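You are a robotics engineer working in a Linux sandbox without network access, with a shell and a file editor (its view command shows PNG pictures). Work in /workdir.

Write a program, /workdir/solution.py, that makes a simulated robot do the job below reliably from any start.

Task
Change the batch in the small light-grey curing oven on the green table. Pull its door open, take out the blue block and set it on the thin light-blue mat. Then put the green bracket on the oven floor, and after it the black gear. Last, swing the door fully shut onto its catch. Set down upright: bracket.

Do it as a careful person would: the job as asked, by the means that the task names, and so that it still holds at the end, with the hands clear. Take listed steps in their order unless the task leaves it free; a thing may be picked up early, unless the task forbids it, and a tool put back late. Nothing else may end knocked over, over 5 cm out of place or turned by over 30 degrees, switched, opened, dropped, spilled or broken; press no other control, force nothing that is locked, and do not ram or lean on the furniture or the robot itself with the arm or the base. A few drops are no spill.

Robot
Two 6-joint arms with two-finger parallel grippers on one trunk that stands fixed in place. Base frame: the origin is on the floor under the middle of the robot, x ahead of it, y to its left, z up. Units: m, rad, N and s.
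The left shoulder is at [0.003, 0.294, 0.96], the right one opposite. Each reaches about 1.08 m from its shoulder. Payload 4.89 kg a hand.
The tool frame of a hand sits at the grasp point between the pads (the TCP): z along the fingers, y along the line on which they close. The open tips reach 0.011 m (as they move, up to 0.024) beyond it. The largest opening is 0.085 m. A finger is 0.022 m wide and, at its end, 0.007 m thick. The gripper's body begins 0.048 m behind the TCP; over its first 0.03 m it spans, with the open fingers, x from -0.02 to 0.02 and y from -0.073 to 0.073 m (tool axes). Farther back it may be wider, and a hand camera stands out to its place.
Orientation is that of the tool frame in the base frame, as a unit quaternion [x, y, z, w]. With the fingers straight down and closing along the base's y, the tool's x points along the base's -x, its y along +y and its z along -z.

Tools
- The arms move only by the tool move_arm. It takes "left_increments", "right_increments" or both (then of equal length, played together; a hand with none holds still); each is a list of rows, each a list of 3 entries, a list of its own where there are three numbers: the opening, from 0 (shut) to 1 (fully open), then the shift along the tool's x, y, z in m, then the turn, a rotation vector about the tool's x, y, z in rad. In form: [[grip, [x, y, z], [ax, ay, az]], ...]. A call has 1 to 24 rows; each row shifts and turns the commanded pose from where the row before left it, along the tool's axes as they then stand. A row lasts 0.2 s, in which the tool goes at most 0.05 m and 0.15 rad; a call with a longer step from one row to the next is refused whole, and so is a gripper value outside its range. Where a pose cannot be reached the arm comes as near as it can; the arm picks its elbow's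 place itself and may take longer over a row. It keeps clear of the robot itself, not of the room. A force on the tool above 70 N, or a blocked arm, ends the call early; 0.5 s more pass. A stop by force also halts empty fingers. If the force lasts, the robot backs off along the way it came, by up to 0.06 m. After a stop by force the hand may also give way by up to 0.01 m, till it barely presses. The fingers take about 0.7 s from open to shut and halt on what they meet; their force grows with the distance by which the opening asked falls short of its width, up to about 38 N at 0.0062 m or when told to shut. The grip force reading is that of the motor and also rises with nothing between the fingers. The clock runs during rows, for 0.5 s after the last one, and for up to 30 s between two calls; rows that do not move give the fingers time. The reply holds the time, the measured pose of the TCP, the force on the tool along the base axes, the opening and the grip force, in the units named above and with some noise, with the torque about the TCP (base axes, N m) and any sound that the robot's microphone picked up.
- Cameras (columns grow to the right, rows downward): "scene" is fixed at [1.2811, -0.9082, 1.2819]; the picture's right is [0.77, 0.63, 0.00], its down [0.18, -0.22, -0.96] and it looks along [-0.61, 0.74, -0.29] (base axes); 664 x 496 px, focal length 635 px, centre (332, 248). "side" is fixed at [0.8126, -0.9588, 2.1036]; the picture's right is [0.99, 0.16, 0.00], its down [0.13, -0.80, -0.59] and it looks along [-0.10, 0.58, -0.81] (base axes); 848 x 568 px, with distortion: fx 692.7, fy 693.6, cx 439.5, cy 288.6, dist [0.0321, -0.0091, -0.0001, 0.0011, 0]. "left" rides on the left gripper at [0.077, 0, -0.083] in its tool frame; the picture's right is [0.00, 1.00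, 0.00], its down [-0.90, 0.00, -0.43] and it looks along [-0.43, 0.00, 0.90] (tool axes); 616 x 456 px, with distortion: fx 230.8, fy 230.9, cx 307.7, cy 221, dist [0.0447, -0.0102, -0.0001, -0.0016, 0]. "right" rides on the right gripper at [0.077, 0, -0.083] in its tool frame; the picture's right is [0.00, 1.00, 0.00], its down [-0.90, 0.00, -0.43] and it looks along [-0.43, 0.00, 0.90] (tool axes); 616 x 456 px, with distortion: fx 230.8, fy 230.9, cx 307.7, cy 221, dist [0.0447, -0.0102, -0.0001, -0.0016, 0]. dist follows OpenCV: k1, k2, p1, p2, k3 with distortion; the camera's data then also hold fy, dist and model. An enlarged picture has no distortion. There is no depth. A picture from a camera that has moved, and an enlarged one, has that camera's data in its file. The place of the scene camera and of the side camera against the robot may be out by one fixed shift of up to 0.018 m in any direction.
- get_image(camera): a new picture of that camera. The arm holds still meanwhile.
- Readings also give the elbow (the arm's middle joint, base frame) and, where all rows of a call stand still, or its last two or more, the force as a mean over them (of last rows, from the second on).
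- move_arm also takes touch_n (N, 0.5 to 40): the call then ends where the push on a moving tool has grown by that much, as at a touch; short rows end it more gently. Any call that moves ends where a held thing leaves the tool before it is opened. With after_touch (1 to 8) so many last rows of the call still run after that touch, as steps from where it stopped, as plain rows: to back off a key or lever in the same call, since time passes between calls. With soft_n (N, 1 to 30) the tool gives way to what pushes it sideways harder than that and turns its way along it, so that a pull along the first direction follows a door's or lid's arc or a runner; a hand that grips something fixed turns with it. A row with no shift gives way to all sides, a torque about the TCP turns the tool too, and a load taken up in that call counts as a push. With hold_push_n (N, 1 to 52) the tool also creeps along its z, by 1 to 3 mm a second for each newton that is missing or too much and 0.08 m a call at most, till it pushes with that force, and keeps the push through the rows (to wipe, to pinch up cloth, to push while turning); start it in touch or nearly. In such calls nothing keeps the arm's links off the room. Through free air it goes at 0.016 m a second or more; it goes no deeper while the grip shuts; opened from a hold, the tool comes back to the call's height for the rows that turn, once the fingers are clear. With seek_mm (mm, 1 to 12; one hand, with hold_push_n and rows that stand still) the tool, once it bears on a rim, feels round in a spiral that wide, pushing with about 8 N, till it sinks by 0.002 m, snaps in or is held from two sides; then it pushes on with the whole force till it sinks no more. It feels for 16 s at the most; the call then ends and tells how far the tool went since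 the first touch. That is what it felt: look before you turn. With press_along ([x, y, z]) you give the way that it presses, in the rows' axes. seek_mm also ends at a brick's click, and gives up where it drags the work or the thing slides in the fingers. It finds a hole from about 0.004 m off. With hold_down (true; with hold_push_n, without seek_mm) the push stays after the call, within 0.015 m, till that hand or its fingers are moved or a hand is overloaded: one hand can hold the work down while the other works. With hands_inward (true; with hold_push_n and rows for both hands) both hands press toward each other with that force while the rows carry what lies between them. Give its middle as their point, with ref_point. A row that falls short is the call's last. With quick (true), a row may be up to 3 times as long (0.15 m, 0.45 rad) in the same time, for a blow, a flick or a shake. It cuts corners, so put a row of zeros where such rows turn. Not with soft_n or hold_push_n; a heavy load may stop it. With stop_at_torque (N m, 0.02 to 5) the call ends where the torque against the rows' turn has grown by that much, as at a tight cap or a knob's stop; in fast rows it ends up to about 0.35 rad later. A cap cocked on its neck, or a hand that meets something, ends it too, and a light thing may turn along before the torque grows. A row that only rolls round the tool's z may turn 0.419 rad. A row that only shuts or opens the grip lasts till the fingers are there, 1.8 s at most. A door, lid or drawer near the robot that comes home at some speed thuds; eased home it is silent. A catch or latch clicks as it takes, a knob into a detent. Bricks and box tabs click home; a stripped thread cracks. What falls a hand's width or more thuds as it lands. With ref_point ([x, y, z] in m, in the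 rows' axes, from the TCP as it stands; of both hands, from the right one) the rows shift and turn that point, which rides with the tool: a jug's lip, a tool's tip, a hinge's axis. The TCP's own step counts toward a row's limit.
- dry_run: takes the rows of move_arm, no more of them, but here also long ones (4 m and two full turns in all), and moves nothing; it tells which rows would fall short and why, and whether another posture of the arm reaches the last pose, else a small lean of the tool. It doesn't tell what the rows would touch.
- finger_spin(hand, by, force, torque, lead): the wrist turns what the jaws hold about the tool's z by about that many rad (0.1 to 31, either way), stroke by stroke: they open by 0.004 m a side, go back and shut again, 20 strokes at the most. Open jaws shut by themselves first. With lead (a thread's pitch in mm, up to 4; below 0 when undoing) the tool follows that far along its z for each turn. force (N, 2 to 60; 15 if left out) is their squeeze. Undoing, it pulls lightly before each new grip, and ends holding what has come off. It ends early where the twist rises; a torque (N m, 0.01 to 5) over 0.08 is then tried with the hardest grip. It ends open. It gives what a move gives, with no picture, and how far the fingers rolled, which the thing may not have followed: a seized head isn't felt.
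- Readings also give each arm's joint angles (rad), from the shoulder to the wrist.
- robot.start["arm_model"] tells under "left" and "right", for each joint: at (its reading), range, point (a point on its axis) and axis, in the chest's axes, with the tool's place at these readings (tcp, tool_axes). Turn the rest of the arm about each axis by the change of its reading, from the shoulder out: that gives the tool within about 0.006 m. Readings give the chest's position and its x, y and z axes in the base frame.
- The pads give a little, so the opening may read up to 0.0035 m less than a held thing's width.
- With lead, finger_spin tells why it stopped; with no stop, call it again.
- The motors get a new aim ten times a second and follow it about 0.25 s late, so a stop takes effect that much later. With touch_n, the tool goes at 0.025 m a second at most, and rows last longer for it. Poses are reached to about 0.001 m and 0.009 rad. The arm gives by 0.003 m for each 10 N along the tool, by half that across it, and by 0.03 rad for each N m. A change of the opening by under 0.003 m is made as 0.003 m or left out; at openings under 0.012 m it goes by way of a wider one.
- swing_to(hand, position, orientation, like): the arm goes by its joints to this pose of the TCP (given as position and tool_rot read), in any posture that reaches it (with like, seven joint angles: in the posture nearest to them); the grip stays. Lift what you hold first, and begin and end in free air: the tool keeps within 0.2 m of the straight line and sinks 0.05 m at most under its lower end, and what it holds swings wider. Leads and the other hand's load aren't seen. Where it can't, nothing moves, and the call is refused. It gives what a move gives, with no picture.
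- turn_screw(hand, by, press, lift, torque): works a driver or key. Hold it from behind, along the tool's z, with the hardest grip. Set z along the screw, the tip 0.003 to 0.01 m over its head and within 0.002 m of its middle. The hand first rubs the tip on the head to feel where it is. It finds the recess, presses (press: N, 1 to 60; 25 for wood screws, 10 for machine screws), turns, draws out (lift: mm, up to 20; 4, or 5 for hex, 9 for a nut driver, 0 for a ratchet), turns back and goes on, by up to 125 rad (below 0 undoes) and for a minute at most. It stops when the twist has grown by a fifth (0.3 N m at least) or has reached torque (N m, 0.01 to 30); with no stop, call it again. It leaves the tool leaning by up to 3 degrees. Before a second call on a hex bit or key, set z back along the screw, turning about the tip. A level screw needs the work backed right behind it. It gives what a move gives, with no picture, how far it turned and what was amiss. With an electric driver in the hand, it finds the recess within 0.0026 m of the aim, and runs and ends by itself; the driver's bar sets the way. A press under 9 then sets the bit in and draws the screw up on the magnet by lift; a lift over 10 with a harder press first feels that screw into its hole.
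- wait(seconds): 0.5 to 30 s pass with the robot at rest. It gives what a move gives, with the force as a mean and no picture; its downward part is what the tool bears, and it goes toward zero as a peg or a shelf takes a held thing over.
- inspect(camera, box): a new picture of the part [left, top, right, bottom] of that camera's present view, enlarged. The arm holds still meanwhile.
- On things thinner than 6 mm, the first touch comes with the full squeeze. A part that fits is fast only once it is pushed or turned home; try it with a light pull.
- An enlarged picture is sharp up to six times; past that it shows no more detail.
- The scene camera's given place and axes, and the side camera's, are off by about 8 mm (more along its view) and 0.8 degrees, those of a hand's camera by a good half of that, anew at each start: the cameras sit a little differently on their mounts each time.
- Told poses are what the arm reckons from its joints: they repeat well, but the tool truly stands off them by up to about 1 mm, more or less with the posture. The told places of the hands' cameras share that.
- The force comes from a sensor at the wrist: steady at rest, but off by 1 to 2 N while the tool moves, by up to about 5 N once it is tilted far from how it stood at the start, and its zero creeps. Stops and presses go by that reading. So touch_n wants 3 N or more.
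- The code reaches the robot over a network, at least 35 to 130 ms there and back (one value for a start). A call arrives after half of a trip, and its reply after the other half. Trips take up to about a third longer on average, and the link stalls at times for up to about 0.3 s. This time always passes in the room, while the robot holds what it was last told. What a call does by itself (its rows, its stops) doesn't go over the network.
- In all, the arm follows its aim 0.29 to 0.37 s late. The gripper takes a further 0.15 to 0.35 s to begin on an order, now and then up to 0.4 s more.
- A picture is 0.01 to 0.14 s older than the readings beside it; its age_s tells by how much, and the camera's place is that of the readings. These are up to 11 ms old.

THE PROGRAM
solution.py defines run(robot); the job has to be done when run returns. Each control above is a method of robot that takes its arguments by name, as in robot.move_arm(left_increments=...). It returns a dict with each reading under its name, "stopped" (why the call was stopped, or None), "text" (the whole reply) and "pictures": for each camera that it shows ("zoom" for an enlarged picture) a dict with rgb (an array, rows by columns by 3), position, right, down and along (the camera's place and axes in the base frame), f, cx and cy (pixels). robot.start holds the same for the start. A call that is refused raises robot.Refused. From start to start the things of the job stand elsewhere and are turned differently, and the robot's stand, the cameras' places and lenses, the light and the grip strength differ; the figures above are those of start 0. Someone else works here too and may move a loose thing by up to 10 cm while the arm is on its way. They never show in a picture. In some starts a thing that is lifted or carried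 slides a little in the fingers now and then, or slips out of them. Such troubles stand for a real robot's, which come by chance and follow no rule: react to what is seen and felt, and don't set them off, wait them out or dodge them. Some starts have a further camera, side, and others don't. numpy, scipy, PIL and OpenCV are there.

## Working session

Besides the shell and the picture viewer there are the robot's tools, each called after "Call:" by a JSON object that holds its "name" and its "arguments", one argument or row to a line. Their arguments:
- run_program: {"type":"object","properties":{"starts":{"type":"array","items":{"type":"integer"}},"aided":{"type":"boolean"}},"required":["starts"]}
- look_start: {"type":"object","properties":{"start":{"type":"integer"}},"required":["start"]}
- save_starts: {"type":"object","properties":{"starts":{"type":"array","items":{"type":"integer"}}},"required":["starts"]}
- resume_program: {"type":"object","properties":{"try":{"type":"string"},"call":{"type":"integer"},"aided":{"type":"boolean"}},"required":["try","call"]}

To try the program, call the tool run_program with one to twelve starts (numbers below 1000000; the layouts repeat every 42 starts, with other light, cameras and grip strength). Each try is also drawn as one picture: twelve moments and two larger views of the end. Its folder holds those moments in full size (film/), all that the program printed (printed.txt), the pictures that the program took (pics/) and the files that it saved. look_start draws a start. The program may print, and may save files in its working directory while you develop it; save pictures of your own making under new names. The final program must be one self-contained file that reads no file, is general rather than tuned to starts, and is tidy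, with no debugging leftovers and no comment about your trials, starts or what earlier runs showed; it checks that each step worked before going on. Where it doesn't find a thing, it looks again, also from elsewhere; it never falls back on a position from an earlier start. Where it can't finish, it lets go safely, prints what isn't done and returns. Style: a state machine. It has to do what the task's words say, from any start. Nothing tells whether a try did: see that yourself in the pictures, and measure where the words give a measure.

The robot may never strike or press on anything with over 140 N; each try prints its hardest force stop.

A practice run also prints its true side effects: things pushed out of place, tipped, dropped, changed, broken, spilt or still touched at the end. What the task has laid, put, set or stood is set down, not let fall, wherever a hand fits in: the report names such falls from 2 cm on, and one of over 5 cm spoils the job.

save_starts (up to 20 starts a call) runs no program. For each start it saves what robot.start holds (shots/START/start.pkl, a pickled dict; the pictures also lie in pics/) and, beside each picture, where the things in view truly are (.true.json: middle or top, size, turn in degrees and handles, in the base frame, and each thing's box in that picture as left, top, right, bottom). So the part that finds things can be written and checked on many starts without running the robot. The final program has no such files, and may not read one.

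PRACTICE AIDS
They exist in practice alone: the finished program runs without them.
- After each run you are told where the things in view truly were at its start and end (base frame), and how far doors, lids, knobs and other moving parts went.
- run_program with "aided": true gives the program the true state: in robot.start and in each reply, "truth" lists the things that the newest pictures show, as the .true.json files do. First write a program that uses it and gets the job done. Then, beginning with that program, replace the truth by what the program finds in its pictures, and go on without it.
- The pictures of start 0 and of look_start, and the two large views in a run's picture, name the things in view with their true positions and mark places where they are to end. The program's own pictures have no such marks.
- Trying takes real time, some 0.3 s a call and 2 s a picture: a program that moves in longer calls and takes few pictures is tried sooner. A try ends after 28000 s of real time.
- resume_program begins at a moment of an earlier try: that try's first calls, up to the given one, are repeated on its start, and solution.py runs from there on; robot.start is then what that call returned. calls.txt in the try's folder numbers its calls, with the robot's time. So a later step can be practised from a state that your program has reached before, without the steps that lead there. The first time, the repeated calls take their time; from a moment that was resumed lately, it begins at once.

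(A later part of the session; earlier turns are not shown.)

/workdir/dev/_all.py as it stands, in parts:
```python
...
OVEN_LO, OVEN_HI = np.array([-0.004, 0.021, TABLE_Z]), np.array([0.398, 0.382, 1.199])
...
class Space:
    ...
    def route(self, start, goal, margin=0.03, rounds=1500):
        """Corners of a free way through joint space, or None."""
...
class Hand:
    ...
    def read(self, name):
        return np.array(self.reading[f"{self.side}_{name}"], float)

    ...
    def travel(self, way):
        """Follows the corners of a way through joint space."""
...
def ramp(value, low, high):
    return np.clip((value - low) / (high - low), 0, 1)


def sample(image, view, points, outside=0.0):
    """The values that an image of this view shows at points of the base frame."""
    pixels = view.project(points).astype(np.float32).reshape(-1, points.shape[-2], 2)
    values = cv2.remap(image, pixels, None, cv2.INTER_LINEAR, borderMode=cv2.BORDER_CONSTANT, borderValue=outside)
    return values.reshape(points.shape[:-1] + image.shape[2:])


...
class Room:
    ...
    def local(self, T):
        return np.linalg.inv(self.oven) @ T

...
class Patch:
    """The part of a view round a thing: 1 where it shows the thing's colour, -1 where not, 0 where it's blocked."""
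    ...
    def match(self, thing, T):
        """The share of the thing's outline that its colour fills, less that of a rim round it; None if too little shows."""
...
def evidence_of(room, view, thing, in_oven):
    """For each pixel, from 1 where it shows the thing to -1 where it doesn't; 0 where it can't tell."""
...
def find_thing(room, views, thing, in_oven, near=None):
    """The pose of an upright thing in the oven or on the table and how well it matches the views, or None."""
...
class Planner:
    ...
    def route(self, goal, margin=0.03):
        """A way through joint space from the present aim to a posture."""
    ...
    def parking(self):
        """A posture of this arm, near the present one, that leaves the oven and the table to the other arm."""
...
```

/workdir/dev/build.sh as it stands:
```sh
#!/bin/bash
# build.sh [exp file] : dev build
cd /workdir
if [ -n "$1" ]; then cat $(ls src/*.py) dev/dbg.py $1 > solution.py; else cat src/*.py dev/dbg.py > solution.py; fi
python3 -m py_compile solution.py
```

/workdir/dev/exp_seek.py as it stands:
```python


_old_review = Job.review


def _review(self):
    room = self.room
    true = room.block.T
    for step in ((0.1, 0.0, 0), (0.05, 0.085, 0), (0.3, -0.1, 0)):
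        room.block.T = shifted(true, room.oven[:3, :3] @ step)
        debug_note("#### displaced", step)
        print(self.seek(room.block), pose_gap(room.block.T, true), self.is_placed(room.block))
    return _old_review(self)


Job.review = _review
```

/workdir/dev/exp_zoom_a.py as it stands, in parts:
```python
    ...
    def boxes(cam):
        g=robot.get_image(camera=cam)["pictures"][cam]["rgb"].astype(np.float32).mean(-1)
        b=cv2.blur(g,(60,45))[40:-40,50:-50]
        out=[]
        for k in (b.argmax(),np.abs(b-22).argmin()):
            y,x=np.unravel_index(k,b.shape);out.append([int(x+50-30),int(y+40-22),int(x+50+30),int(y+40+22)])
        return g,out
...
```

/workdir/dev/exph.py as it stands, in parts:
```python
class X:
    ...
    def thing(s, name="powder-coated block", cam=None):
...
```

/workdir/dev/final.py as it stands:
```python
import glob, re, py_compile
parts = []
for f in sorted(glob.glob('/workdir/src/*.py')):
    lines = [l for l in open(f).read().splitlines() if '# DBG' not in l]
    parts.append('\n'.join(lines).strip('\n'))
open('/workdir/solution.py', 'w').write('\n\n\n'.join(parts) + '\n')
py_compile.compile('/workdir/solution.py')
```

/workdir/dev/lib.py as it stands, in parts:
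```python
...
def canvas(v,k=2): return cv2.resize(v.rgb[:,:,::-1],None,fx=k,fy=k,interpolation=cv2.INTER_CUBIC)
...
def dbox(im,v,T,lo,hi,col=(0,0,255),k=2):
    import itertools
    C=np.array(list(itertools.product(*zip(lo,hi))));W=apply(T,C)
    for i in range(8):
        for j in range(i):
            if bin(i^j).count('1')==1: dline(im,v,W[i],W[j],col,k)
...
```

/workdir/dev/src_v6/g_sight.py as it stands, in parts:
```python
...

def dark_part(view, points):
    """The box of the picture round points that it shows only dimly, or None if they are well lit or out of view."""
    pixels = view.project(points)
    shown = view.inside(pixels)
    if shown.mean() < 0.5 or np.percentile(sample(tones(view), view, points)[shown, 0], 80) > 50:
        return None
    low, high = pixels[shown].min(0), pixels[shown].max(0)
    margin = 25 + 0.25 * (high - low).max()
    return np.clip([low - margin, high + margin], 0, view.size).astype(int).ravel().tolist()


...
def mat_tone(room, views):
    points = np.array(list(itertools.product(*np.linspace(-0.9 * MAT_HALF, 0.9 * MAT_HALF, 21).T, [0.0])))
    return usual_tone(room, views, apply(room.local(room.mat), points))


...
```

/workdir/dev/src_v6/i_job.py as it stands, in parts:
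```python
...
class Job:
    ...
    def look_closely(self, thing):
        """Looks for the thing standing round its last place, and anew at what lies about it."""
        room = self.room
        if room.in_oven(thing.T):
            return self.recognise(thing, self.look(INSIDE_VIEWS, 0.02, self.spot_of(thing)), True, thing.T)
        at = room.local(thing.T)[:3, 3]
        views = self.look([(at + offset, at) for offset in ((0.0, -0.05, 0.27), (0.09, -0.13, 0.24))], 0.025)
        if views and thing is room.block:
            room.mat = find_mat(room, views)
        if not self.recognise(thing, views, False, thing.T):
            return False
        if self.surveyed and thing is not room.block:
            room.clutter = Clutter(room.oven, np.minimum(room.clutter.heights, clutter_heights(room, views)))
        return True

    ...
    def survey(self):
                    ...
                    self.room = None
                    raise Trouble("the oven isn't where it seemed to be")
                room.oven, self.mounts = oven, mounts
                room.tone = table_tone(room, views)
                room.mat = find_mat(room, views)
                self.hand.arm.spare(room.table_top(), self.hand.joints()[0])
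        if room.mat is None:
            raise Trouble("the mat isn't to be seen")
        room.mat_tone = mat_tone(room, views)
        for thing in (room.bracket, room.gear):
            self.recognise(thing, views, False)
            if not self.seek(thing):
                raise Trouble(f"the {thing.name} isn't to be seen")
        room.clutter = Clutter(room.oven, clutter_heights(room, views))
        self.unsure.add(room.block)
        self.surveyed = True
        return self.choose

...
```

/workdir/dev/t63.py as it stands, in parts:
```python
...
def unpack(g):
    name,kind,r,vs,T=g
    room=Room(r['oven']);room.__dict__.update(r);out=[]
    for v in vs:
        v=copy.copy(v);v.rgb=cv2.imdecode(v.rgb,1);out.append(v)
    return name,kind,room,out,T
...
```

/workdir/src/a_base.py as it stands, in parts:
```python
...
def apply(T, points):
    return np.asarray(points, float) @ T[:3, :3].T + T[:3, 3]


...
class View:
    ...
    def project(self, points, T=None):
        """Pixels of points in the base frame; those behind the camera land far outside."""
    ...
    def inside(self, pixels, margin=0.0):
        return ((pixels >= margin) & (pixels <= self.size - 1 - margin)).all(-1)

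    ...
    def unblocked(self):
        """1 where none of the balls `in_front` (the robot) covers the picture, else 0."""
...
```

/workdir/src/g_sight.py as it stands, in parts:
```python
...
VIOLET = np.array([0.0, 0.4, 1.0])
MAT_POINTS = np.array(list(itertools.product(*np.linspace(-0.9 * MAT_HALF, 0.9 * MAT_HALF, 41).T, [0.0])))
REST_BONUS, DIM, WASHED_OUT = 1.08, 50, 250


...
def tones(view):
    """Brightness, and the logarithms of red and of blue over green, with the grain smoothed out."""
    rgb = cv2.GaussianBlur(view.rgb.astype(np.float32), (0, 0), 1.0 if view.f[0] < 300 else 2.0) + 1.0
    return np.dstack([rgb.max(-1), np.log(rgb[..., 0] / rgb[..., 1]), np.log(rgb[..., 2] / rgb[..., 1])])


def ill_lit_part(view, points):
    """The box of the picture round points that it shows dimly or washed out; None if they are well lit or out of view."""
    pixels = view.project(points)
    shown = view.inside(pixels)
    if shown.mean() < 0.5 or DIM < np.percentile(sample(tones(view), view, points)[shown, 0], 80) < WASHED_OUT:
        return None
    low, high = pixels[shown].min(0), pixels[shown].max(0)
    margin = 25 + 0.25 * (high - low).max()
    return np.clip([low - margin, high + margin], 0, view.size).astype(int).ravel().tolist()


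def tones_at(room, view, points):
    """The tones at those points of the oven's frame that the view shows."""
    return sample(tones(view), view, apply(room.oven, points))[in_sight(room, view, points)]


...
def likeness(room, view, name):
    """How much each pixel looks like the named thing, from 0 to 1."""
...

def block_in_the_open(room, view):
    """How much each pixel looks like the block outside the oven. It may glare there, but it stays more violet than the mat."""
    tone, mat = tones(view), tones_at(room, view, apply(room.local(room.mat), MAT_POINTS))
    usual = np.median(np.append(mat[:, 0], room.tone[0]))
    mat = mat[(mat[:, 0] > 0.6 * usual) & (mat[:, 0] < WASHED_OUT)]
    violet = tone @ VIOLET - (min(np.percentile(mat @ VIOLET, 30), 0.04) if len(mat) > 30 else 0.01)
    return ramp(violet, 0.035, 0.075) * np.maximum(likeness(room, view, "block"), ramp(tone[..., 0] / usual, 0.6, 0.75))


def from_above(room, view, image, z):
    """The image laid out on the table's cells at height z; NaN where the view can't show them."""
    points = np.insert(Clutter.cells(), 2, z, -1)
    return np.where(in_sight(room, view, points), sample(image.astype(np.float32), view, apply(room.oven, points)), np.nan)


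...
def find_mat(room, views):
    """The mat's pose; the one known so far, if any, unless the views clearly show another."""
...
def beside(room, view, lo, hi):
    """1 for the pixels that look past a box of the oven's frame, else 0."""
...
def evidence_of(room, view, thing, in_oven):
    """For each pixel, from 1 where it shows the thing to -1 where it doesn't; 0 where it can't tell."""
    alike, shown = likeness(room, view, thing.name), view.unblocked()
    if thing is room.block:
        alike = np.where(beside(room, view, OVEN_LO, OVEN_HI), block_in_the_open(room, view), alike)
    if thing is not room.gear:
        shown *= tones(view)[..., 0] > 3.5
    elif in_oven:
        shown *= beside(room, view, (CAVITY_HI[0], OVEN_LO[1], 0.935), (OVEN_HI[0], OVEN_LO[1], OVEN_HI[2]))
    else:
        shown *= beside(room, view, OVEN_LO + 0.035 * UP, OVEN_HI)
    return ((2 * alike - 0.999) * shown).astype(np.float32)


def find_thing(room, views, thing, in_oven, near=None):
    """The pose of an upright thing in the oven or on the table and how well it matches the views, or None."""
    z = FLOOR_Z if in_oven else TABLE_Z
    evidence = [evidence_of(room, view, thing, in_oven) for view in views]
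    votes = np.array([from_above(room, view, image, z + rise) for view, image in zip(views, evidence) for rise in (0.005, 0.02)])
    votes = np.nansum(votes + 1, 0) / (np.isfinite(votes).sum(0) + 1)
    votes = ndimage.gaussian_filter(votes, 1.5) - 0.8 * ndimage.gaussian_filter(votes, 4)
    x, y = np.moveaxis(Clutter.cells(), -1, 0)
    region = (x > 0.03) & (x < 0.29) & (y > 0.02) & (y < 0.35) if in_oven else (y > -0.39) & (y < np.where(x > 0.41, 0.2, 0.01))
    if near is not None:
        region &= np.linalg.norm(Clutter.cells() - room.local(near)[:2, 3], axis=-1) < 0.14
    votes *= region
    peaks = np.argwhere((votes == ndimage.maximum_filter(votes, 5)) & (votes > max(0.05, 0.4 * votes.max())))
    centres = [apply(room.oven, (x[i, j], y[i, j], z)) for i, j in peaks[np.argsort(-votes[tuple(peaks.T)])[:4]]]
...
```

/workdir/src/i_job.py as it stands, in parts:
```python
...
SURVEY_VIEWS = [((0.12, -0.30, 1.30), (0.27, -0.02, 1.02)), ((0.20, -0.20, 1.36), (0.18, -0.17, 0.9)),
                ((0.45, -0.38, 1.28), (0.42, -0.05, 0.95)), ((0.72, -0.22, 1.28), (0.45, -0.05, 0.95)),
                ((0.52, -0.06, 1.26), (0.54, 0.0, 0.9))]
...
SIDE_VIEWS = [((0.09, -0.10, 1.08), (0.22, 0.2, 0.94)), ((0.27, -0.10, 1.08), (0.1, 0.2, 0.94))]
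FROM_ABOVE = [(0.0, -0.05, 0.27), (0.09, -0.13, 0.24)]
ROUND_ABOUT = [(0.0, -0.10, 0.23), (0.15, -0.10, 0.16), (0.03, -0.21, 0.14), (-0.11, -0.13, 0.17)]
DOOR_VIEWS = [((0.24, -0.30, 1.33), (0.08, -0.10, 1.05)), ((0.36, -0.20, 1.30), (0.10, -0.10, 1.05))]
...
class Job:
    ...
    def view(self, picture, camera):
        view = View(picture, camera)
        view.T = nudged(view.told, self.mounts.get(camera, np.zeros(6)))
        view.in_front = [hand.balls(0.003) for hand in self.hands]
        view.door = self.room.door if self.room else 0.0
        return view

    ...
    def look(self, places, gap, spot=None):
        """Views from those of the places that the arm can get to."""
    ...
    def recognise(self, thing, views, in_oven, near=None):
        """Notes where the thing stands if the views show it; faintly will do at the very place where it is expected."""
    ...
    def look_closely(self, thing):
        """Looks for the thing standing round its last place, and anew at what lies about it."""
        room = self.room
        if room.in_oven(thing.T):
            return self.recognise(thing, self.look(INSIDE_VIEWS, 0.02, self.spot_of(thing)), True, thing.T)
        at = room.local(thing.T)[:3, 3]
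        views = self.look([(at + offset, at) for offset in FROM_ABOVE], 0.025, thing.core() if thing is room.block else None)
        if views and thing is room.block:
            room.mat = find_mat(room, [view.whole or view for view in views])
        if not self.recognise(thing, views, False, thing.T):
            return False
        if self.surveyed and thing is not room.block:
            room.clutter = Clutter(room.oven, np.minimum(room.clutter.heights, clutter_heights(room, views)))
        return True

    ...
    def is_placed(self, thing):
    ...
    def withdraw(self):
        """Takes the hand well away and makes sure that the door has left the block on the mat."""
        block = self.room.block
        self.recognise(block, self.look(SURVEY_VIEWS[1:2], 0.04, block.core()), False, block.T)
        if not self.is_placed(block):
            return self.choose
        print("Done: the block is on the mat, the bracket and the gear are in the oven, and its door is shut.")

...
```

```bash
cd /workdir; cp dev/src_v6/a_base.py dev/src_v6/i_job.py src/; python3 - <<'E'
def sub(f,a,b,n=1):
    s=open(f).read(); assert s.count(a)==n,(f,a,s.count(a)); open(f,'w').write(s.replace(a,b))
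g='src/g_sight.py'
sub(g,'REST_BONUS, DIM, WASHED_OUT = 1.08, 50, 250\n','REST_BONUS, DIM, WASHED_OUT = 1.08, 50, 253\n')
sub(g,'''def ill_lit_part(view, points):
    """The box of the picture round points that it shows dimly or washed out; None if they are well lit or out of view."""
    pixels = view.project(points)
    shown = view.inside(pixels)
    if shown.mean() < 0.5 or DIM < np.percentile(sample(tones(view), view, points)[shown, 0], 80) < WASHED_OUT:
''','''def dark_part(view, points):
    """The box of the picture round points that it shows only dimly, or None if they are well lit or out of view."""
    pixels = view.project(points)
    shown = view.inside(pixels)
    if shown.mean() < 0.5 or np.percentile(sample(tones(view), view, points)[shown, 0], 80) > DIM:
''')
s=open(g).read()
a=s.index('def block_in_the_open');b=s.index('def from_above')
s=s[:a]+'''def block_in_the_open(room, view):
    """The evidence for the block outside the oven, where it may glare but stays more violet than the mat.

    A washed-out pixel can't tell against it.
    """
    tone, mat = tones(view), tones_at(room, view, apply(room.local(room.mat), MAT_POINTS))
    usual, washed_out = np.median(np.append(mat[:, 0], room.tone[0])), tone[..., 0] > WASHED_OUT
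    mat = mat[(mat[:, 0] > 0.6 * usual) & (mat[:, 0] < WASHED_OUT - 3)]
    violet = tone @ VIOLET + 0.02 * washed_out - (min(np.percentile(mat @ VIOLET, 30), 0.035) if len(mat) > 30 else 0.01)
    alike = ramp(violet, 0.035, 0.075) * np.maximum(likeness(room, view, "block"), ramp(tone[..., 0] / usual, 0.6, 0.75))
    return np.maximum(2 * alike - 0.999, washed_out - 1.0)


'''+s[b:]
open(g,'w').write(s)
sub(g,'''    alike, shown = likeness(room, view, thing.name), view.unblocked()
    if thing is room.block:
        alike = np.where(beside(room, view, OVEN_LO, OVEN_HI), block_in_the_open(room, view), alike)
''','''    evidence, shown = 2 * likeness(room, view, thing.name) - 0.999, view.unblocked()
    if thing is room.block:
        evidence = np.where(beside(room, view, OVEN_LO, OVEN_HI), block_in_the_open(room, view), evidence)
''')
sub(g,'return ((2 * alike - 0.999) * shown).astype(np.float32)','return (evidence * shown).astype(np.float32)')
sub(g,'votes = np.nansum(votes + 1, 0) / (np.isfinite(votes).sum(0) + 1)','votes = np.nansum(votes + (votes != 0), 0) / (np.isfinite(votes).sum(0) + 1)')
j='src/i_job.py'
sub(j,'''        views = self.look([(at + offset, at) for offset in ((0.0, -0.05, 0.27), (0.09, -0.13, 0.24))], 0.025)
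        if views and thing is room.block:
            room.mat = find_mat(room, views)
''','''        views = self.look([(at + offset, at) for offset in FROM_ABOVE], 0.025)
        if views and thing is room.block:
            room.mat = find_mat(room, views)
            views += self.look([(at + offset, at) for offset in ROUND_ABOUT[1:3]], 0.025)
''')
sub(j,'''        """Looks for the thing standing round its last place, and anew at what lies about it."""''','''        """Looks for the thing standing round its last place, and anew at what lies about it.

        The block's top may be washed out on the mat, so it is seen from the side as well.
        """''')
sub(j,'''ROUND_ABOUT =''','''FROM_ABOVE = [(0.0, -0.05, 0.27), (0.09, -0.13, 0.24)]
ROUND_ABOUT =''')
sub(j,'''        room.mat_tone = mat_tone(room, views)
''','')
E
grep -n "def parking" -A22 src/h_plans.py; cd dev; sed -i 's/^WASHED/#/' t63.py; (timeout 570 python3 t63.py round,close src -286 > o1.txt 2>&1 &) ; timeout 570 python3 t63.py none,search old,src | awk '$2=="search" || $3>0.25 || $4>0.25'; sleep 20; awk '{print $1,$2,$3,$4,$5}' o1.txt | paste - - - -
```

```text
55:    def parking(self):
56-        """A posture of this arm, near the present one, that leaves the oven and the table to the other arm."""
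57-        ends = apply(self.room.oven, [(-0.2, -0.25, 1.2), (0.0, 0.0, 1.2), (0.4, 0.0, 1.2), (0.8, -0.2, 1.2)])
58-        lanes = np.vstack([np.linspace(self.other.arm.base + 0.3 * UP, end, 8) for end in ends])
59-        busy = [Balls(lanes, np.zeros(len(lanes)))]
60-        q = np.array([(turn, lean, bend, lean + bend, np.pi / 2, 0.0)
61-                      for turn in np.arange(-0.9, 0.7, 0.15) for lean, bend in ((-0.3, 1.4), (-0.55, 1.55))])
62-        apart = Space(self.arm, busy, MAX_OPENING)
63-        links = self.arm.balls(q, apart.tool)[1:]
64-        room_left = np.min([gap_to(busy, middles, radii, 1) for middles, radii in links], 0)
65-        score = np.minimum(room_left, 0.3) - 0.03 * np.abs(q - self.hand.joints())[:, :3].sum(1)
66-        return q[np.argmax(score - (self.space(MAX_OPENING).gaps(q) < 0.04))]
67-
68-    def viewpoint(self, eye, target, gap):
69-        """A posture with the hand's camera near `eye` and turned to `target` (both in the oven's frame), or None."""
70-        tilt = Rotation.from_rotvec((0, rad(8), 0)).as_matrix()
71-        for spread in (0.05, 0.11):
72-            poses, costs = [], []
73-            for shift in spread * np.array(list(itertools.product((0, -1, 1, -2, 2), (0, -1, 1, 2), (0, 0.8)))):
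74-                at = eye + shift
75-                if shielded(at, target + 0.01 * UP, self.room.door):
76-                    continue
77-                x, y, z = target - at
020_start225    none         0.70       0.70
020_start227    none         0.49       0.49
020_start228    none         0.06       0.68
020_start229    none         0.72       0.72
020_start230    none         0.45       0.45
020_start232    none         0.37       0.37
020_start233    none         0.06       0.55
020_start234    none         0.71       0.71
027_start227    none         0.45       0.45
027_start235    none         0.11       0.51
027_start237    none         0.73       0.73
027_start238    none         0.52       0.52
028_start227    none         0.45       0.45
029_start240    none         0.50       0.50
029_start241    none         0.37       0.37
029_start243    none         0.71       0.71
029_start245    none         0.47       0.47
029_start247    none         0.52       0.52
029_start250    none         0.51       0.51
029_start251    none         0.53       0.53
030_start1      none         0.50       0.50
030_start2      none         0.78       0.78
030_start3      none         0.50       0.18
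030_start3      search    2  0.97    2  0.98
031_start1      none         0.48       0.48
031_start3      none         0.52       0.18
031_start4      none         0.69       0.69
031_start5      none         0.53       0.53
032_start4      none         0.68       0.68
033_start3      none         0.50       0.19
034_start4      none         0.69       0.69
035_start4      none         0.70       0.70
037_start36     none         0.27       0.27
037_start38     none         0.51       0.00
037_start7      none         0.35       0.35
056_start286    search    8  0.46 X 28  0.73
056_start286    search X 67  0.46    4  0.77
056_start286    search X 16  0.56 X 26  0.79
056_start286    search X 37  0.35    4  0.82
056_start286    search X 27  0.46 X 10  0.73
056_start286    search X 19  0.30    3  0.89
056_start3      none         0.50       0.50
056_start3      search    1  0.99    1  0.98
049_286         search    7  0.42 X 18  0.60
049_286         search X 15  0.35    1  0.64
src    	030_start1 round 3 0.96 	030_start1 close 2 0.97 	030_start1 close 3 0.96 
030_start2 close 2 1.00 	030_start2 round 1 1.00 	030_start2 close 3 0.98 	030_start3 close 2 0.98 
030_start3 round 1 0.98 	030_start3 round 1 0.99 	031_start1 round 3 0.97 	031_start1 close 2 0.99 
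031_start1 close 2 0.98 	031_start1 round 2 0.99 	031_start14 close 1 0.93 	031_start14 round -  
031_start14 round 2 1.00 	031_start14 close 1 0.92 	031_start21 close 0 0.99 	031_start21 round 1 0.96 
031_start21 round -  	031_start21 close 0 0.98 	031_start5 close 0 0.99 	031_start5 round -  
031_start5 close 3 0.97 	031_start5 round 1 1.00 	032_start14 close 1 0.99 	032_start14 round -  
032_start14 close 2 0.98 	032_start3 close 2 0.96 	032_start3 round -  	032_start3 close 1 0.94 
032_start4 close 1 0.99 	032_start4 round X 28 0.75	032_start4 close 1 0.99 	032_start4 round -  
037_start36 close 1 0.89 	037_start36 close 2 0.98 	037_start38 close 1 0.99 	037_start38 close 2 0.98 
037_start7 close 3 0.96 	037_start7 close 3 0.96 	056_start3 close 2 0.97 	056_start3 close 2 0.97 
052_start3 close 2 0.98 	052_start3 round 1 1.00 	053_start14 close 1 0.99 	053_start14 round 1 0.99 
054_start21 close 1 1.00 	054_start21 round 1 0.99 	055_start36 close 2 0.99 	055_start36 round 1 0.99 
```

```bash
cd /workdir/dev; cat > t64.py <<'E'
from t63 import *
ims=[]
for g in G:
    if g[1]=='none' and g[0] in('020_start225','020_start228','020_start233','027_start235','030_start2','029_start240'):
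        name,kind,room,vs,T=unpack(g);f=find_thing(room,vs,room.block,False)
        row=[]
        for v in vs:
            p=v.project(f[0][:3,3]);e=evidence_of(room,v,room.block,False)
            im=canvas(v,1);dbox(im,v,f[0],*room.block.boxes[0],k=1)
            c=np.clip(p.round().astype(int),60,v.size-60);s=np.s_[c[1]-60:c[1]+60,c[0]-60:c[0]+60]
            row.append(cv2.resize(np.hstack([im[s],np.dstack([(e*127+128).astype(np.uint8)]*3)[s]]),None,fx=1.5,fy=1.5))
            print(name,room.local(f[0])[:3,3].round(2),Patch(v,e,f[0][:3,3]).match(room.block,f[0]))
        while len(row)<4: row.append(row[0]*0)
        ims.append(np.hstack(row))
cv2.imwrite('m1.png',np.vstack(ims))
for g in G:
    if g[1]=='round' and '286' not in g[0] and len(g[3])<4: print(g[0],len(g[3]))
E
python3 t64.py
```

```text
020_start225 [0.93 0.24 0.9 ] None
020_start225 [0.93 0.24 0.9 ] 0.0
020_start225 [0.93 0.24 0.9 ] None
020_start225 [0.93 0.24 0.9 ] 0.6931751971870589
020_start228 [0.92 0.25 0.9 ] None
020_start228 [0.92 0.25 0.9 ] None
020_start228 [0.92 0.25 0.9 ] None
020_start228 [0.92 0.25 0.9 ] 0.6722475877735544
020_start233 [0.92 0.26 0.9 ] None
020_start233 [0.92 0.26 0.9 ] 0.5206269433285672
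020_start233 [0.92 0.26 0.9 ] None
020_start233 [0.92 0.26 0.9 ] 0.5948849441157134
027_start235 [0.92 0.28 0.9 ] None
027_start235 [0.92 0.28 0.9 ] 0.49288891554890957
027_start235 [0.92 0.28 0.9 ] None
027_start235 [0.92 0.28 0.9 ] None
029_start240 [0.92 0.28 0.9 ] None
029_start240 [0.92 0.28 0.9 ] 0.48247299612138206
029_start240 [0.92 0.28 0.9 ] None
029_start240 [0.92 0.28 0.9 ] None
030_start2 [0.92 0.25 0.9 ] None
030_start2 [0.92 0.25 0.9 ] None
030_start2 [0.92 0.25 0.9 ] None
030_start2 [0.92 0.25 0.9 ] 0.7772468206806711
```

View /workdir/dev/m1.png

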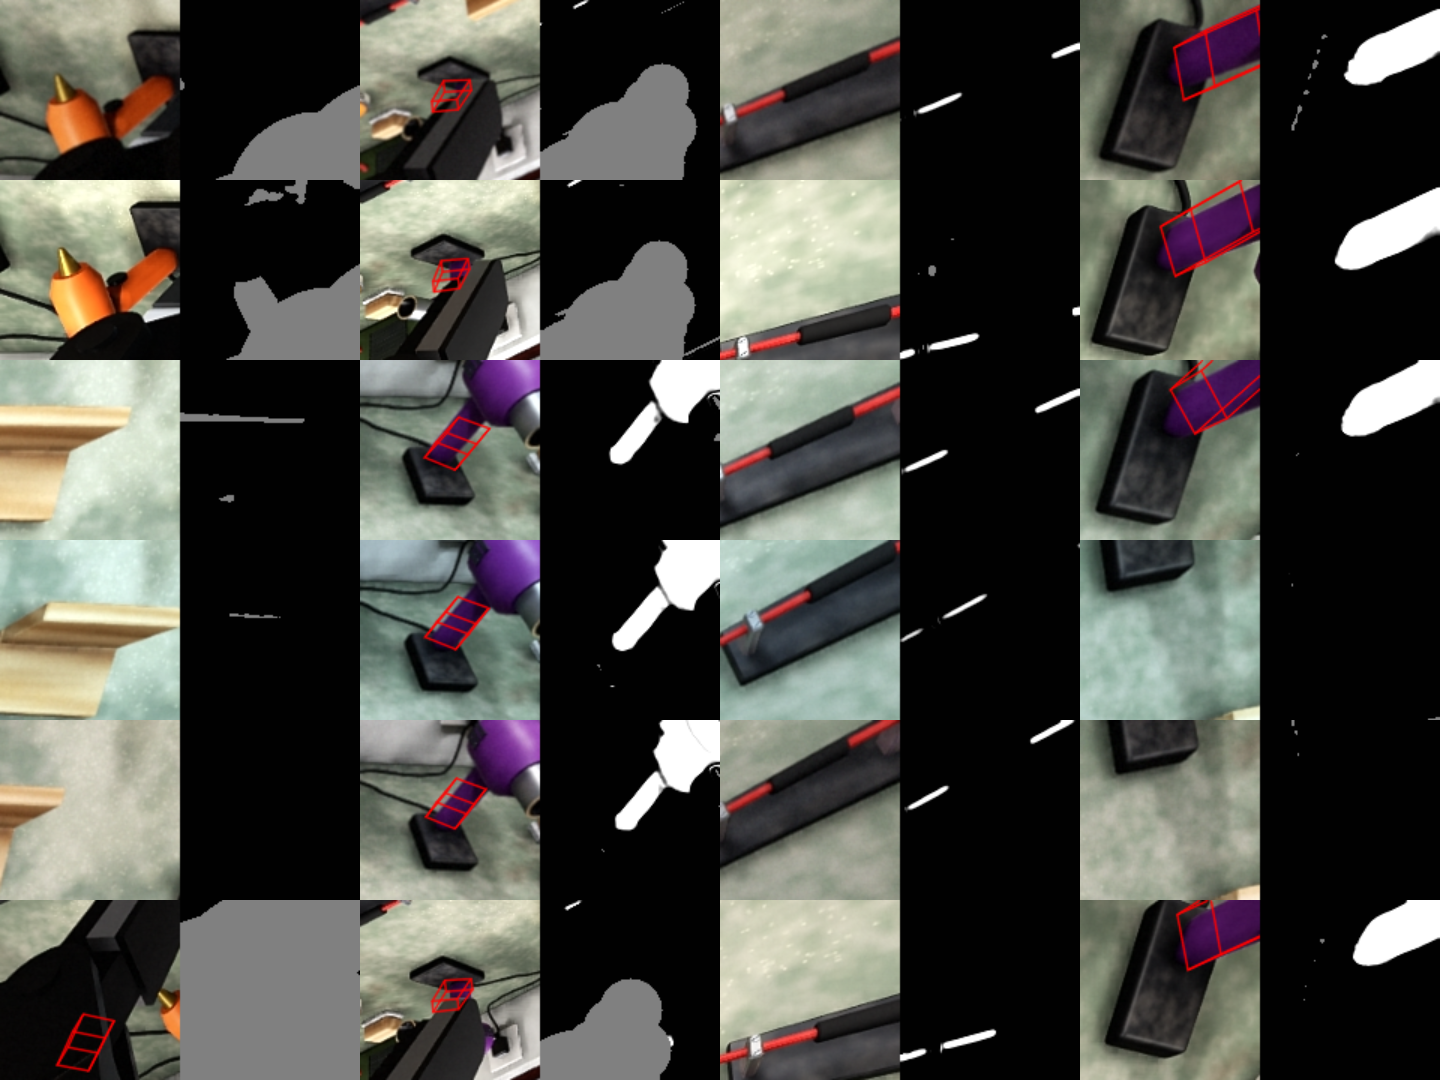

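```bash
cd /workdir; python3 - <<'E'
def sub(f,a,b,n=1):
    s=open(f).read(); assert s.count(a)==n,(f,a,s.count(a)); open(f,'w').write(s.replace(a,b))
g='src/g_sight.py'
sub(g,'''    return np.maximum(2 * alike - 0.999, washed_out - 1.0)
''','''    alike *= ramp(tone[..., 1] - room.tone[1], 0.2, 0.1)
    return np.maximum(2 * alike - 0.999, washed_out - 1.0)
''')
sub(g,'''but stays more violet than the mat.''','''but stays more violet than the mat, and never red.''')
j='src/i_job.py'
sub(j,'''        """Takes the hand well away and makes sure that the door has left the block on the mat."""
        block = self.room.block
        self.recognise(block, self.look(SURVEY_VIEWS[1:2], 0.04), False, block.T)
        if not self.is_placed(block):
            return self.choose
''','''        """Makes sure that the door has left the block on the mat, and takes the hand well away."""
        self.look_closely(self.room.block)
        if not self.is_placed(self.room.block):
            return self.choose
        self.hand.travel(self.planner.route(self.planner.parking(), 0.05))
''')
E
cd dev; python3 -c "import lib"; (timeout 570 python3 t63.py round old,src -286 > o1.txt 2>&1 &) ; timeout 570 python3 t63.py none,close src | awk '($2=="none" && $3>0.2) || ($2=="close" && ($4<0.85 || $3=="X"))'; sleep 100; cat o1.txt | paste - -
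```

```text
056_start286    close     1  0.79
056_start286    close     2  0.80
049_286         close     5  0.78
050_start286    close     3  0.82
                              old        src	030_start1      round     3  0.96    3  0.96
030_start2      round     1  1.00    1  1.00	030_start3      round     0  0.87    1  0.98
030_start3      round     2  0.99    1  0.99	031_start1      round     3  0.97    3  0.97
031_start1      round     1  1.00    2  0.99	031_start14     round       -          -    
031_start14     round     2  0.97    2  1.00	031_start21     round     3  0.92    1  0.96
031_start21     round       -          -    	031_start5      round       -          -    
031_start5      round     0  0.98    1  1.00	032_start14     round       -          -    
032_start3      round       -          -    	032_start4      round  X 29  0.75 X 28  0.75
032_start4      round       -          -    	052_start3      round     1  1.00    1  1.00
053_start14     round     2  1.00    1  0.99	054_start21     round     1  0.96    1  0.99
055_start36     round     1  0.89    1  0.99	
```

```bash
cd /workdir; dev/build.sh dev/exp_seek.py
```

```text
(no output)
```

Call:
{"name": "run_program", "arguments": {
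  "starts": [286,14],
  "aided": true
}}

```text
start 286: the program ran to its end; ended at 530 s after 332 calls; force stops 0; side effects: none; picture: runs/059_start286/film.png
truly, at the start (base frame, m): curing oven door middle [0.679, -0.432, 1.049], turned to 0.0 degrees (shut 0.0, open 105.0); powder-coated block middle [0.836, -0.472, 0.952], turned 116.0 degrees; repair mat middle [0.49, -0.388, 0.901], turned 90.0 degrees; freshly painted bracket middle [0.424, -0.568, 0.93], turned 156.0 degrees; floor of the curing oven top [0.83, -0.44, 0.94], turned -90.0 degrees; greasy gear middle [0.402, -0.845, 0.92], turned 120.0 degrees; curing oven dial middle [0.68, -0.63, 1.03], turned to -0.0 degrees (shut 0.0, open 270.0); strap buckle middle [0.422, -0.373, 0.909], turned 98.0 degrees; wooden box corner middle [0.62, -0.773, 0.935], turned -90.0 degrees; assembly table left top drawer middle [0.56, -0.58, 0.786], slid to 0.0 (shut 0.0, open 0.383)
truly, at the end (base frame, m): curing oven door middle [0.679, -0.432, 1.049], turned to 0.0 degrees (shut 0.0, open 105.0); powder-coated block middle [0.51, -0.395, 0.915], turned 180.0 degrees; repair mat middle [0.49, -0.388, 0.901], turned 90.0 degrees; freshly painted bracket middle [0.826, -0.414, 0.97], turned 105.0 degrees; floor of the curing oven top [0.83, -0.44, 0.94], turned -90.0 degrees; greasy gear middle [0.765, -0.465, 0.96], turned 121.0 degrees; strap buckle middle [0.422, -0.373, 0.909], turned 98.0 degrees; curing oven dial middle [0.68, -0.63, 1.03], turned to -0.0 degrees (shut 0.0, open 270.0)
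truly, parts that move: curing oven door turns from 0 (shut) to 105 (open) degrees: 0 at the start, 0 to 102.3 on the way, 0 at the end; curing oven dial turns from 0 (shut) to 270 (open) degrees: -0 at the start, -0 to -0 on the way, -0 at the end; assembly table left top drawer slides from 0 (shut) to 383 (open) mm: 0 at the start, 0 to 0 on the way, 0 at the end; glue gun switch turns from 0 (shut) to 50 (open) degrees: -0 at the start, -0 to -0 on the way, -0 at the end; glue gun trigger slides from 0 (shut) to 3 (open) mm: -0 at the start, -0 to -0 on the way, -0 at the end; glue stick slides from 0 (shut) to 45 (open) mm: 0 at the start, 0 to 0 on the way, 0 at the end; assembly table left second drawer slides from 0 (shut) to 383 (open) mm: 0 at the start, 0 to 0 on the way, 0 at the end; assembly table left third drawer slides from 0 (shut) to 383 (open) mm: 0 at the start, 0 to 0 on the way, 0 at the end
True (0.002329803780368227, 0.020000000000000018) True
True (0.0013568193002189274, 3.112388980384689) True
True (0.001356819300218971, 0.020000000000000018) True
Done: the block is on the mat, the bracket and the gear are in the oven, and its door is shut.

start 14: the program ran to its end; ended at 654 s after 396 calls; force stops 0; side effects: none; picture: runs/059_start14/film.png
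truly, at the start (base frame, m): curing oven door middle [0.574, 0.812, 1.049], turned to 0.0 degrees (shut 0.0, open 105.0); repair mat middle [0.502, 0.615, 0.901], turned 135.0 degrees; freshly painted bracket middle [0.831, 0.251, 0.93], turned -120.0 degrees; greasy gear middle [0.6, 0.448, 0.92], turned 1.0 degrees
truly, at the end (base frame, m): curing oven door middle [0.574, 0.812, 1.049], turned to 0.0 degrees (shut 0.0, open 105.0); powder-coated block middle [0.492, 0.636, 0.915], turned 61.0 degrees; repair mat middle [0.502, 0.615, 0.901], turned 135.0 degrees; freshly painted bracket middle [0.618, 0.915, 0.97], turned 0.0 degrees; greasy gear middle [0.658, 0.849, 0.96], turned 30.0 degrees
truly, parts that move: curing oven door turns from 0 (shut) to 105 (open) degrees: 0 at the start, 0 to 102.2 on the way, 0 at the end; curing oven dial turns from 0 (shut) to 270 (open) degrees: -0 at the start, -0 to -0 on the way, -0 at the end; glue gun switch turns from 0 (shut) to 50 (open) degrees: -0 at the start, -0 to -0 on the way, -0 at the end; glue gun trigger slides from 0 (shut) to 3 (open) mm: -0 at the start, -0 to -0 on the way, -0 at the end; glue stick slides from 0 (shut) to 45 (open) mm: 0 at the start, 0 to 0 on the way, 0 at the end; heat gun switch turns from 0 (shut) to 50 (open) degrees: -0 at the start, -0 to -0 on the way, -0 at the end; assembly table left top drawer slides from 0 (shut) to 383 (open) mm: 0 at the start, 0 to 0 on the way, 0 at the end; assembly table left second drawer slides from 0 (shut) to 383 (open) mm: 0 at the start, 0 to 0 on the way, 0 at the end
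True (0.00039833727477619883, 0.019999999999999542) True
True (0.0012513132106780679, 0.005398163397448247) True
True (0.0003084632466730302, 0.009203673205103291) True
Done: the block is on the mat, the bracket and the gear are in the oven, and its door is shut.
```

```bash
cd /workdir; python3 dev/final.py; for d in runs/059_start286 runs/059_start14; do grep -vE "^  \[|^  fits|^  truth|^dim|still there" $d/moves.txt | cut -c1-170 | awk '/set_down block/{p=1} p' | grep -E "block|####|withdraw|TROUBLE" | head -60; tail -3 $d/moves.txt | cut -c1-200; done
```

```text
== set_down block [125] cpu=17
== locate block [128] cpu=17
found block (0.112,-0.159,0.903,-91) q=0.93 err [ 0.5 -1.4  0. ] 0deg h=0.025
== choose block [141] cpu=19
#### displaced (0.1, 0.0, 0)
found block (0.110,-0.158,0.903,-89) q=0.95 err [1.7 0.6 0. ] -1deg h=0.025
#### displaced (0.05, 0.085, 0)
found block (0.111,-0.158,0.903,88) q=0.94 err [-1.3  0.3  0. ] 2deg h=0.025
#### displaced (0.3, -0.1, 0)
found block (0.318,-0.123,0.900,128) q=0.00 err [ 99.6 184.7   3. ] -38deg h=0.025
VISION FAIL block 229
lying block None TRUE tilt 0 z [0.903, 0.928] [241]
found block None
found block None
found block (0.136,-0.154,0.903,-134) q=0.77 err [ 21.  -14.5   0. ] 44deg h=0.025
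VISION FAIL block 271
found block (0.111,-0.158,0.903,-92) q=0.96 err [ 1.3 -0.3  0. ] 1deg h=0.025
found block (0.111,-0.159,0.903,89) q=0.95 err [-0.6  0.3  0. ] 1deg h=0.025
== withdraw gear [320] cpu=50
found block (0.111,-0.159,0.903,87) q=0.91 err [-0.6  0.3  0. ] 2deg h=0.025
  [330] t=525.5 r n=4  off=1.8mm/0.010 F=[ 0.8  0.2 -2.1] w=0.0000 gf=33.3  
found block (0.111,-0.159,0.903,87) q=0.91 err [-0.6  0.3  0. ] 2deg h=0.025
  [333] t=529.6 r n=8  off=1.4mm/0.008 F=[-0.6 -0.3 -0.3] w=0.0000 gf=33.3  
== set_down block [185] cpu=28
== locate block [188] cpu=28
found block (0.214,-0.169,0.903,105) q=0.99 err [-0.8  0.1  0. ] 1deg h=0.025
== choose block [202] cpu=29
#### displaced (0.1, 0.0, 0)
found block (0.214,-0.170,0.903,106) q=0.97 err [-0.5 -0.2  0. ] -0deg h=0.025
#### displaced (0.05, 0.085, 0)
found block (0.215,-0.171,0.903,105) q=0.99 err [0.5 0.  0. ] 0deg h=0.025
#### displaced (0.3, -0.1, 0)
found block (0.508,-0.085,0.900,101) q=0.00 err [-28.7 304.7   3. ] 5deg h=0.025
VISION FAIL block 291
lying block None TRUE tilt 0 z [0.903, 0.928] [303]
found block None
found block None
found block (0.213,-0.170,0.903,107) q=0.97 err [-0.5 -1.3  0. ] -1deg h=0.025
found block (0.215,-0.170,0.903,106) q=0.99 err [-0.6  0.3  0. ] 0deg h=0.025
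found block (0.214,-0.170,0.903,106) q=0.99 err [-0.4 -0.3  0. ] 0deg h=0.025
== withdraw gear [384] cpu=63
found block (0.214,-0.170,0.903,105) q=0.99 err [-0.8 -0.7  0. ] 1deg h=0.025
  [394] t=649.6 l n=6  off=2.3mm/0.015 F=[ 0.9 -0.6  1. ] w=0.0000 gf=18.9  
found block (0.214,-0.170,0.903,105) q=0.99 err [-0.8 -0.7  0. ] 1deg h=0.025
  [397] t=654.2 l n=11  off=5.5mm/0.015 F=[ 0.5  0.2 -0.5] w=0.0000 gf=19.1  
```

```bash
cd /workdir; python3 dev/final.py; cp solution.py dev/final_v3.py; md5sum solution.py; diff dev/final_v2.py solution.py; grep -nE "DBG|debug_|truth|open\(" solution.py; python3 -m pyflakes solution.py 2>&1 | head
```

```text
6726224c266fdd9d6984f68d7cabc8ae  solution.py
922c922
<         self.mat = self.tone = self.mat_tone = None
---
>         self.mat = self.tone = None
974c974,976
< REST_BONUS = 1.08
---
> VIOLET = np.array([0.0, 0.4, 1.0])
> MAT_POINTS = np.array(list(itertools.product(*np.linspace(-0.9 * MAT_HALF, 0.9 * MAT_HALF, 41).T, [0.0])))
> REST_BONUS, DIM, WASHED_OUT = 1.08, 50, 253
992c994
<     if shown.mean() < 0.5 or np.percentile(sample(tones(view), view, points)[shown, 0], 80) > 50:
---
>     if shown.mean() < 0.5 or np.percentile(sample(tones(view), view, points)[shown, 0], 80) > DIM:
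999,1002c1001,1003
< def usual_tone(room, views, points):
<     """The usual brightness and tint at points of the oven's frame, in the views of one camera."""
<     return np.median(np.vstack([sample(tones(view), view, apply(room.oven, points))[in_sight(room, view, points)]
<                                 for view in views]), 0)
---
> def tones_at(room, view, points):
>     """The tones at those points of the oven's frame that the view shows."""
>     return sample(tones(view), view, apply(room.oven, points))[in_sight(room, view, points)]
1006,1011c1007,1009
<     return usual_tone(room, views, np.array(list(itertools.product(np.arange(0.42, 0.8, 0.01), np.arange(-0.3, -0.1, 0.01), [TABLE_Z]))))
< 
< 
< def mat_tone(room, views):
<     points = np.array(list(itertools.product(*np.linspace(-0.9 * MAT_HALF, 0.9 * MAT_HALF, 21).T, [0.0])))
<     return usual_tone(room, views, apply(room.local(room.mat), points))
---
>     """The table's usual brightness and tint in the views of one camera."""
>     points = np.array(list(itertools.product(np.arange(0.42, 0.8, 0.01), np.arange(-0.3, -0.1, 0.01), [TABLE_Z])))
>     return np.median(np.vstack([tones_at(room, view, points) for view in views]), 0)
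1020,1022d1017
<     if name == "glaring block":
<         pale = ramp(tone[..., 2] - room.mat_tone[2], 0.04, 0.08) * ramp(tone[..., 2] + 0.4 * tone[..., 1], -0.01, 0.02)
<         return pale * ramp(tone[..., 0] / room.mat_tone[0], 0.6, 0.75)
1033a1029,1042
> def block_in_the_open(room, view):
>     """The evidence for the block outside the oven, where it may glare but stays more violet than the mat, and never red.
> 
>     A washed-out pixel can't tell against it.
>     """
>     tone, mat = tones(view), tones_at(room, view, apply(room.local(room.mat), MAT_POINTS))
>     usual, washed_out = np.median(np.append(mat[:, 0], room.tone[0])), tone[..., 0] > WASHED_OUT
>     mat = mat[(mat[:, 0] > 0.6 * usual) & (mat[:, 0] < WASHED_OUT - 3)]
>     violet = tone @ VIOLET + 0.02 * washed_out - (min(np.percentile(mat @ VIOLET, 30), 0.035) if len(mat) > 30 else 0.01)
>     alike = ramp(violet, 0.035, 0.075) * np.maximum(likeness(room, view, "block"), ramp(tone[..., 0] / usual, 0.6, 0.75))
>     alike *= ramp(tone[..., 1] - room.tone[1], 0.2, 0.1)
>     return np.maximum(2 * alike - 0.999, washed_out - 1.0)
> 
> 
1150c1159
<     alike, shown = likeness(room, view, thing.name), view.unblocked()
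---
>     evidence, shown = 2 * likeness(room, view, thing.name) - 0.999, view.unblocked()
1152c1161
<         alike = np.maximum(alike, likeness(room, view, "glaring block") * beside(room, view, OVEN_LO, OVEN_HI))
---
>         evidence = np.where(beside(room, view, OVEN_LO, OVEN_HI), block_in_the_open(room, view), evidence)
1159c1168
<     return ((2 * alike - 0.999) * shown).astype(np.float32)
---
>     return (evidence * shown).astype(np.float32)
1167c1176
<     votes = np.nansum(votes + 1, 0) / (np.isfinite(votes).sum(0) + 1)
---
>     votes = np.nansum(votes + (votes != 0), 0) / (np.isfinite(votes).sum(0) + 1)
1225c1234,1235
<         return z.min() > TABLE_Z - 0.006 and not ((x < OVEN_HI[0]) & (y > OVEN_LO[1] + 0.005) & (z < FLOOR_Z - 0.006)).any()
---
>         in_floor = (x < OVEN_HI[0]) & (y > OVEN_LO[1] + 0.005) & (z < FLOOR_Z - 0.006)
>         return TABLE_Z - 0.006 < z.min() < FLOOR_Z + 0.045 and not in_floor.any()
1749a1760
> FROM_ABOVE = [(0.0, -0.05, 0.27), (0.09, -0.13, 0.24)]
1822c1833,1836
<         """Looks for the thing standing round its last place, and anew at what lies about it."""
---
>         """Looks for the thing standing round its last place, and anew at what lies about it.
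> 
>         The block's top may be washed out on the mat, so it is seen from the side as well.
>         """
1827c1841
<         views = self.look([(at + offset, at) for offset in ((0.0, -0.05, 0.27), (0.09, -0.13, 0.24))], 0.025)
---
>         views = self.look([(at + offset, at) for offset in FROM_ABOVE], 0.025)
1829a1844
>             views += self.look([(at + offset, at) for offset in ROUND_ABOUT[1:3]], 0.025)
1994d2008
<         room.mat_tone = mat_tone(room, views)
2167,2170c2181,2183
<         """Takes the hand well away and makes sure that the door has left the block on the mat."""
<         block = self.room.block
<         self.recognise(block, self.look(SURVEY_VIEWS[1:2], 0.04), False, block.T)
<         if not self.is_placed(block):
---
>         """Makes sure that the door has left the block on the mat, and takes the hand well away."""
>         self.look_closely(self.room.block)
>         if not self.is_placed(self.room.block):
2171a2185
>         self.hand.travel(self.planner.route(self.planner.parking(), 0.05))
1029:def block_in_the_open(room, view):
1161:        evidence = np.where(beside(room, view, OVEN_LO, OVEN_HI), block_in_the_open(room, view), evidence)
python3.13: No module named pyflakes
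```

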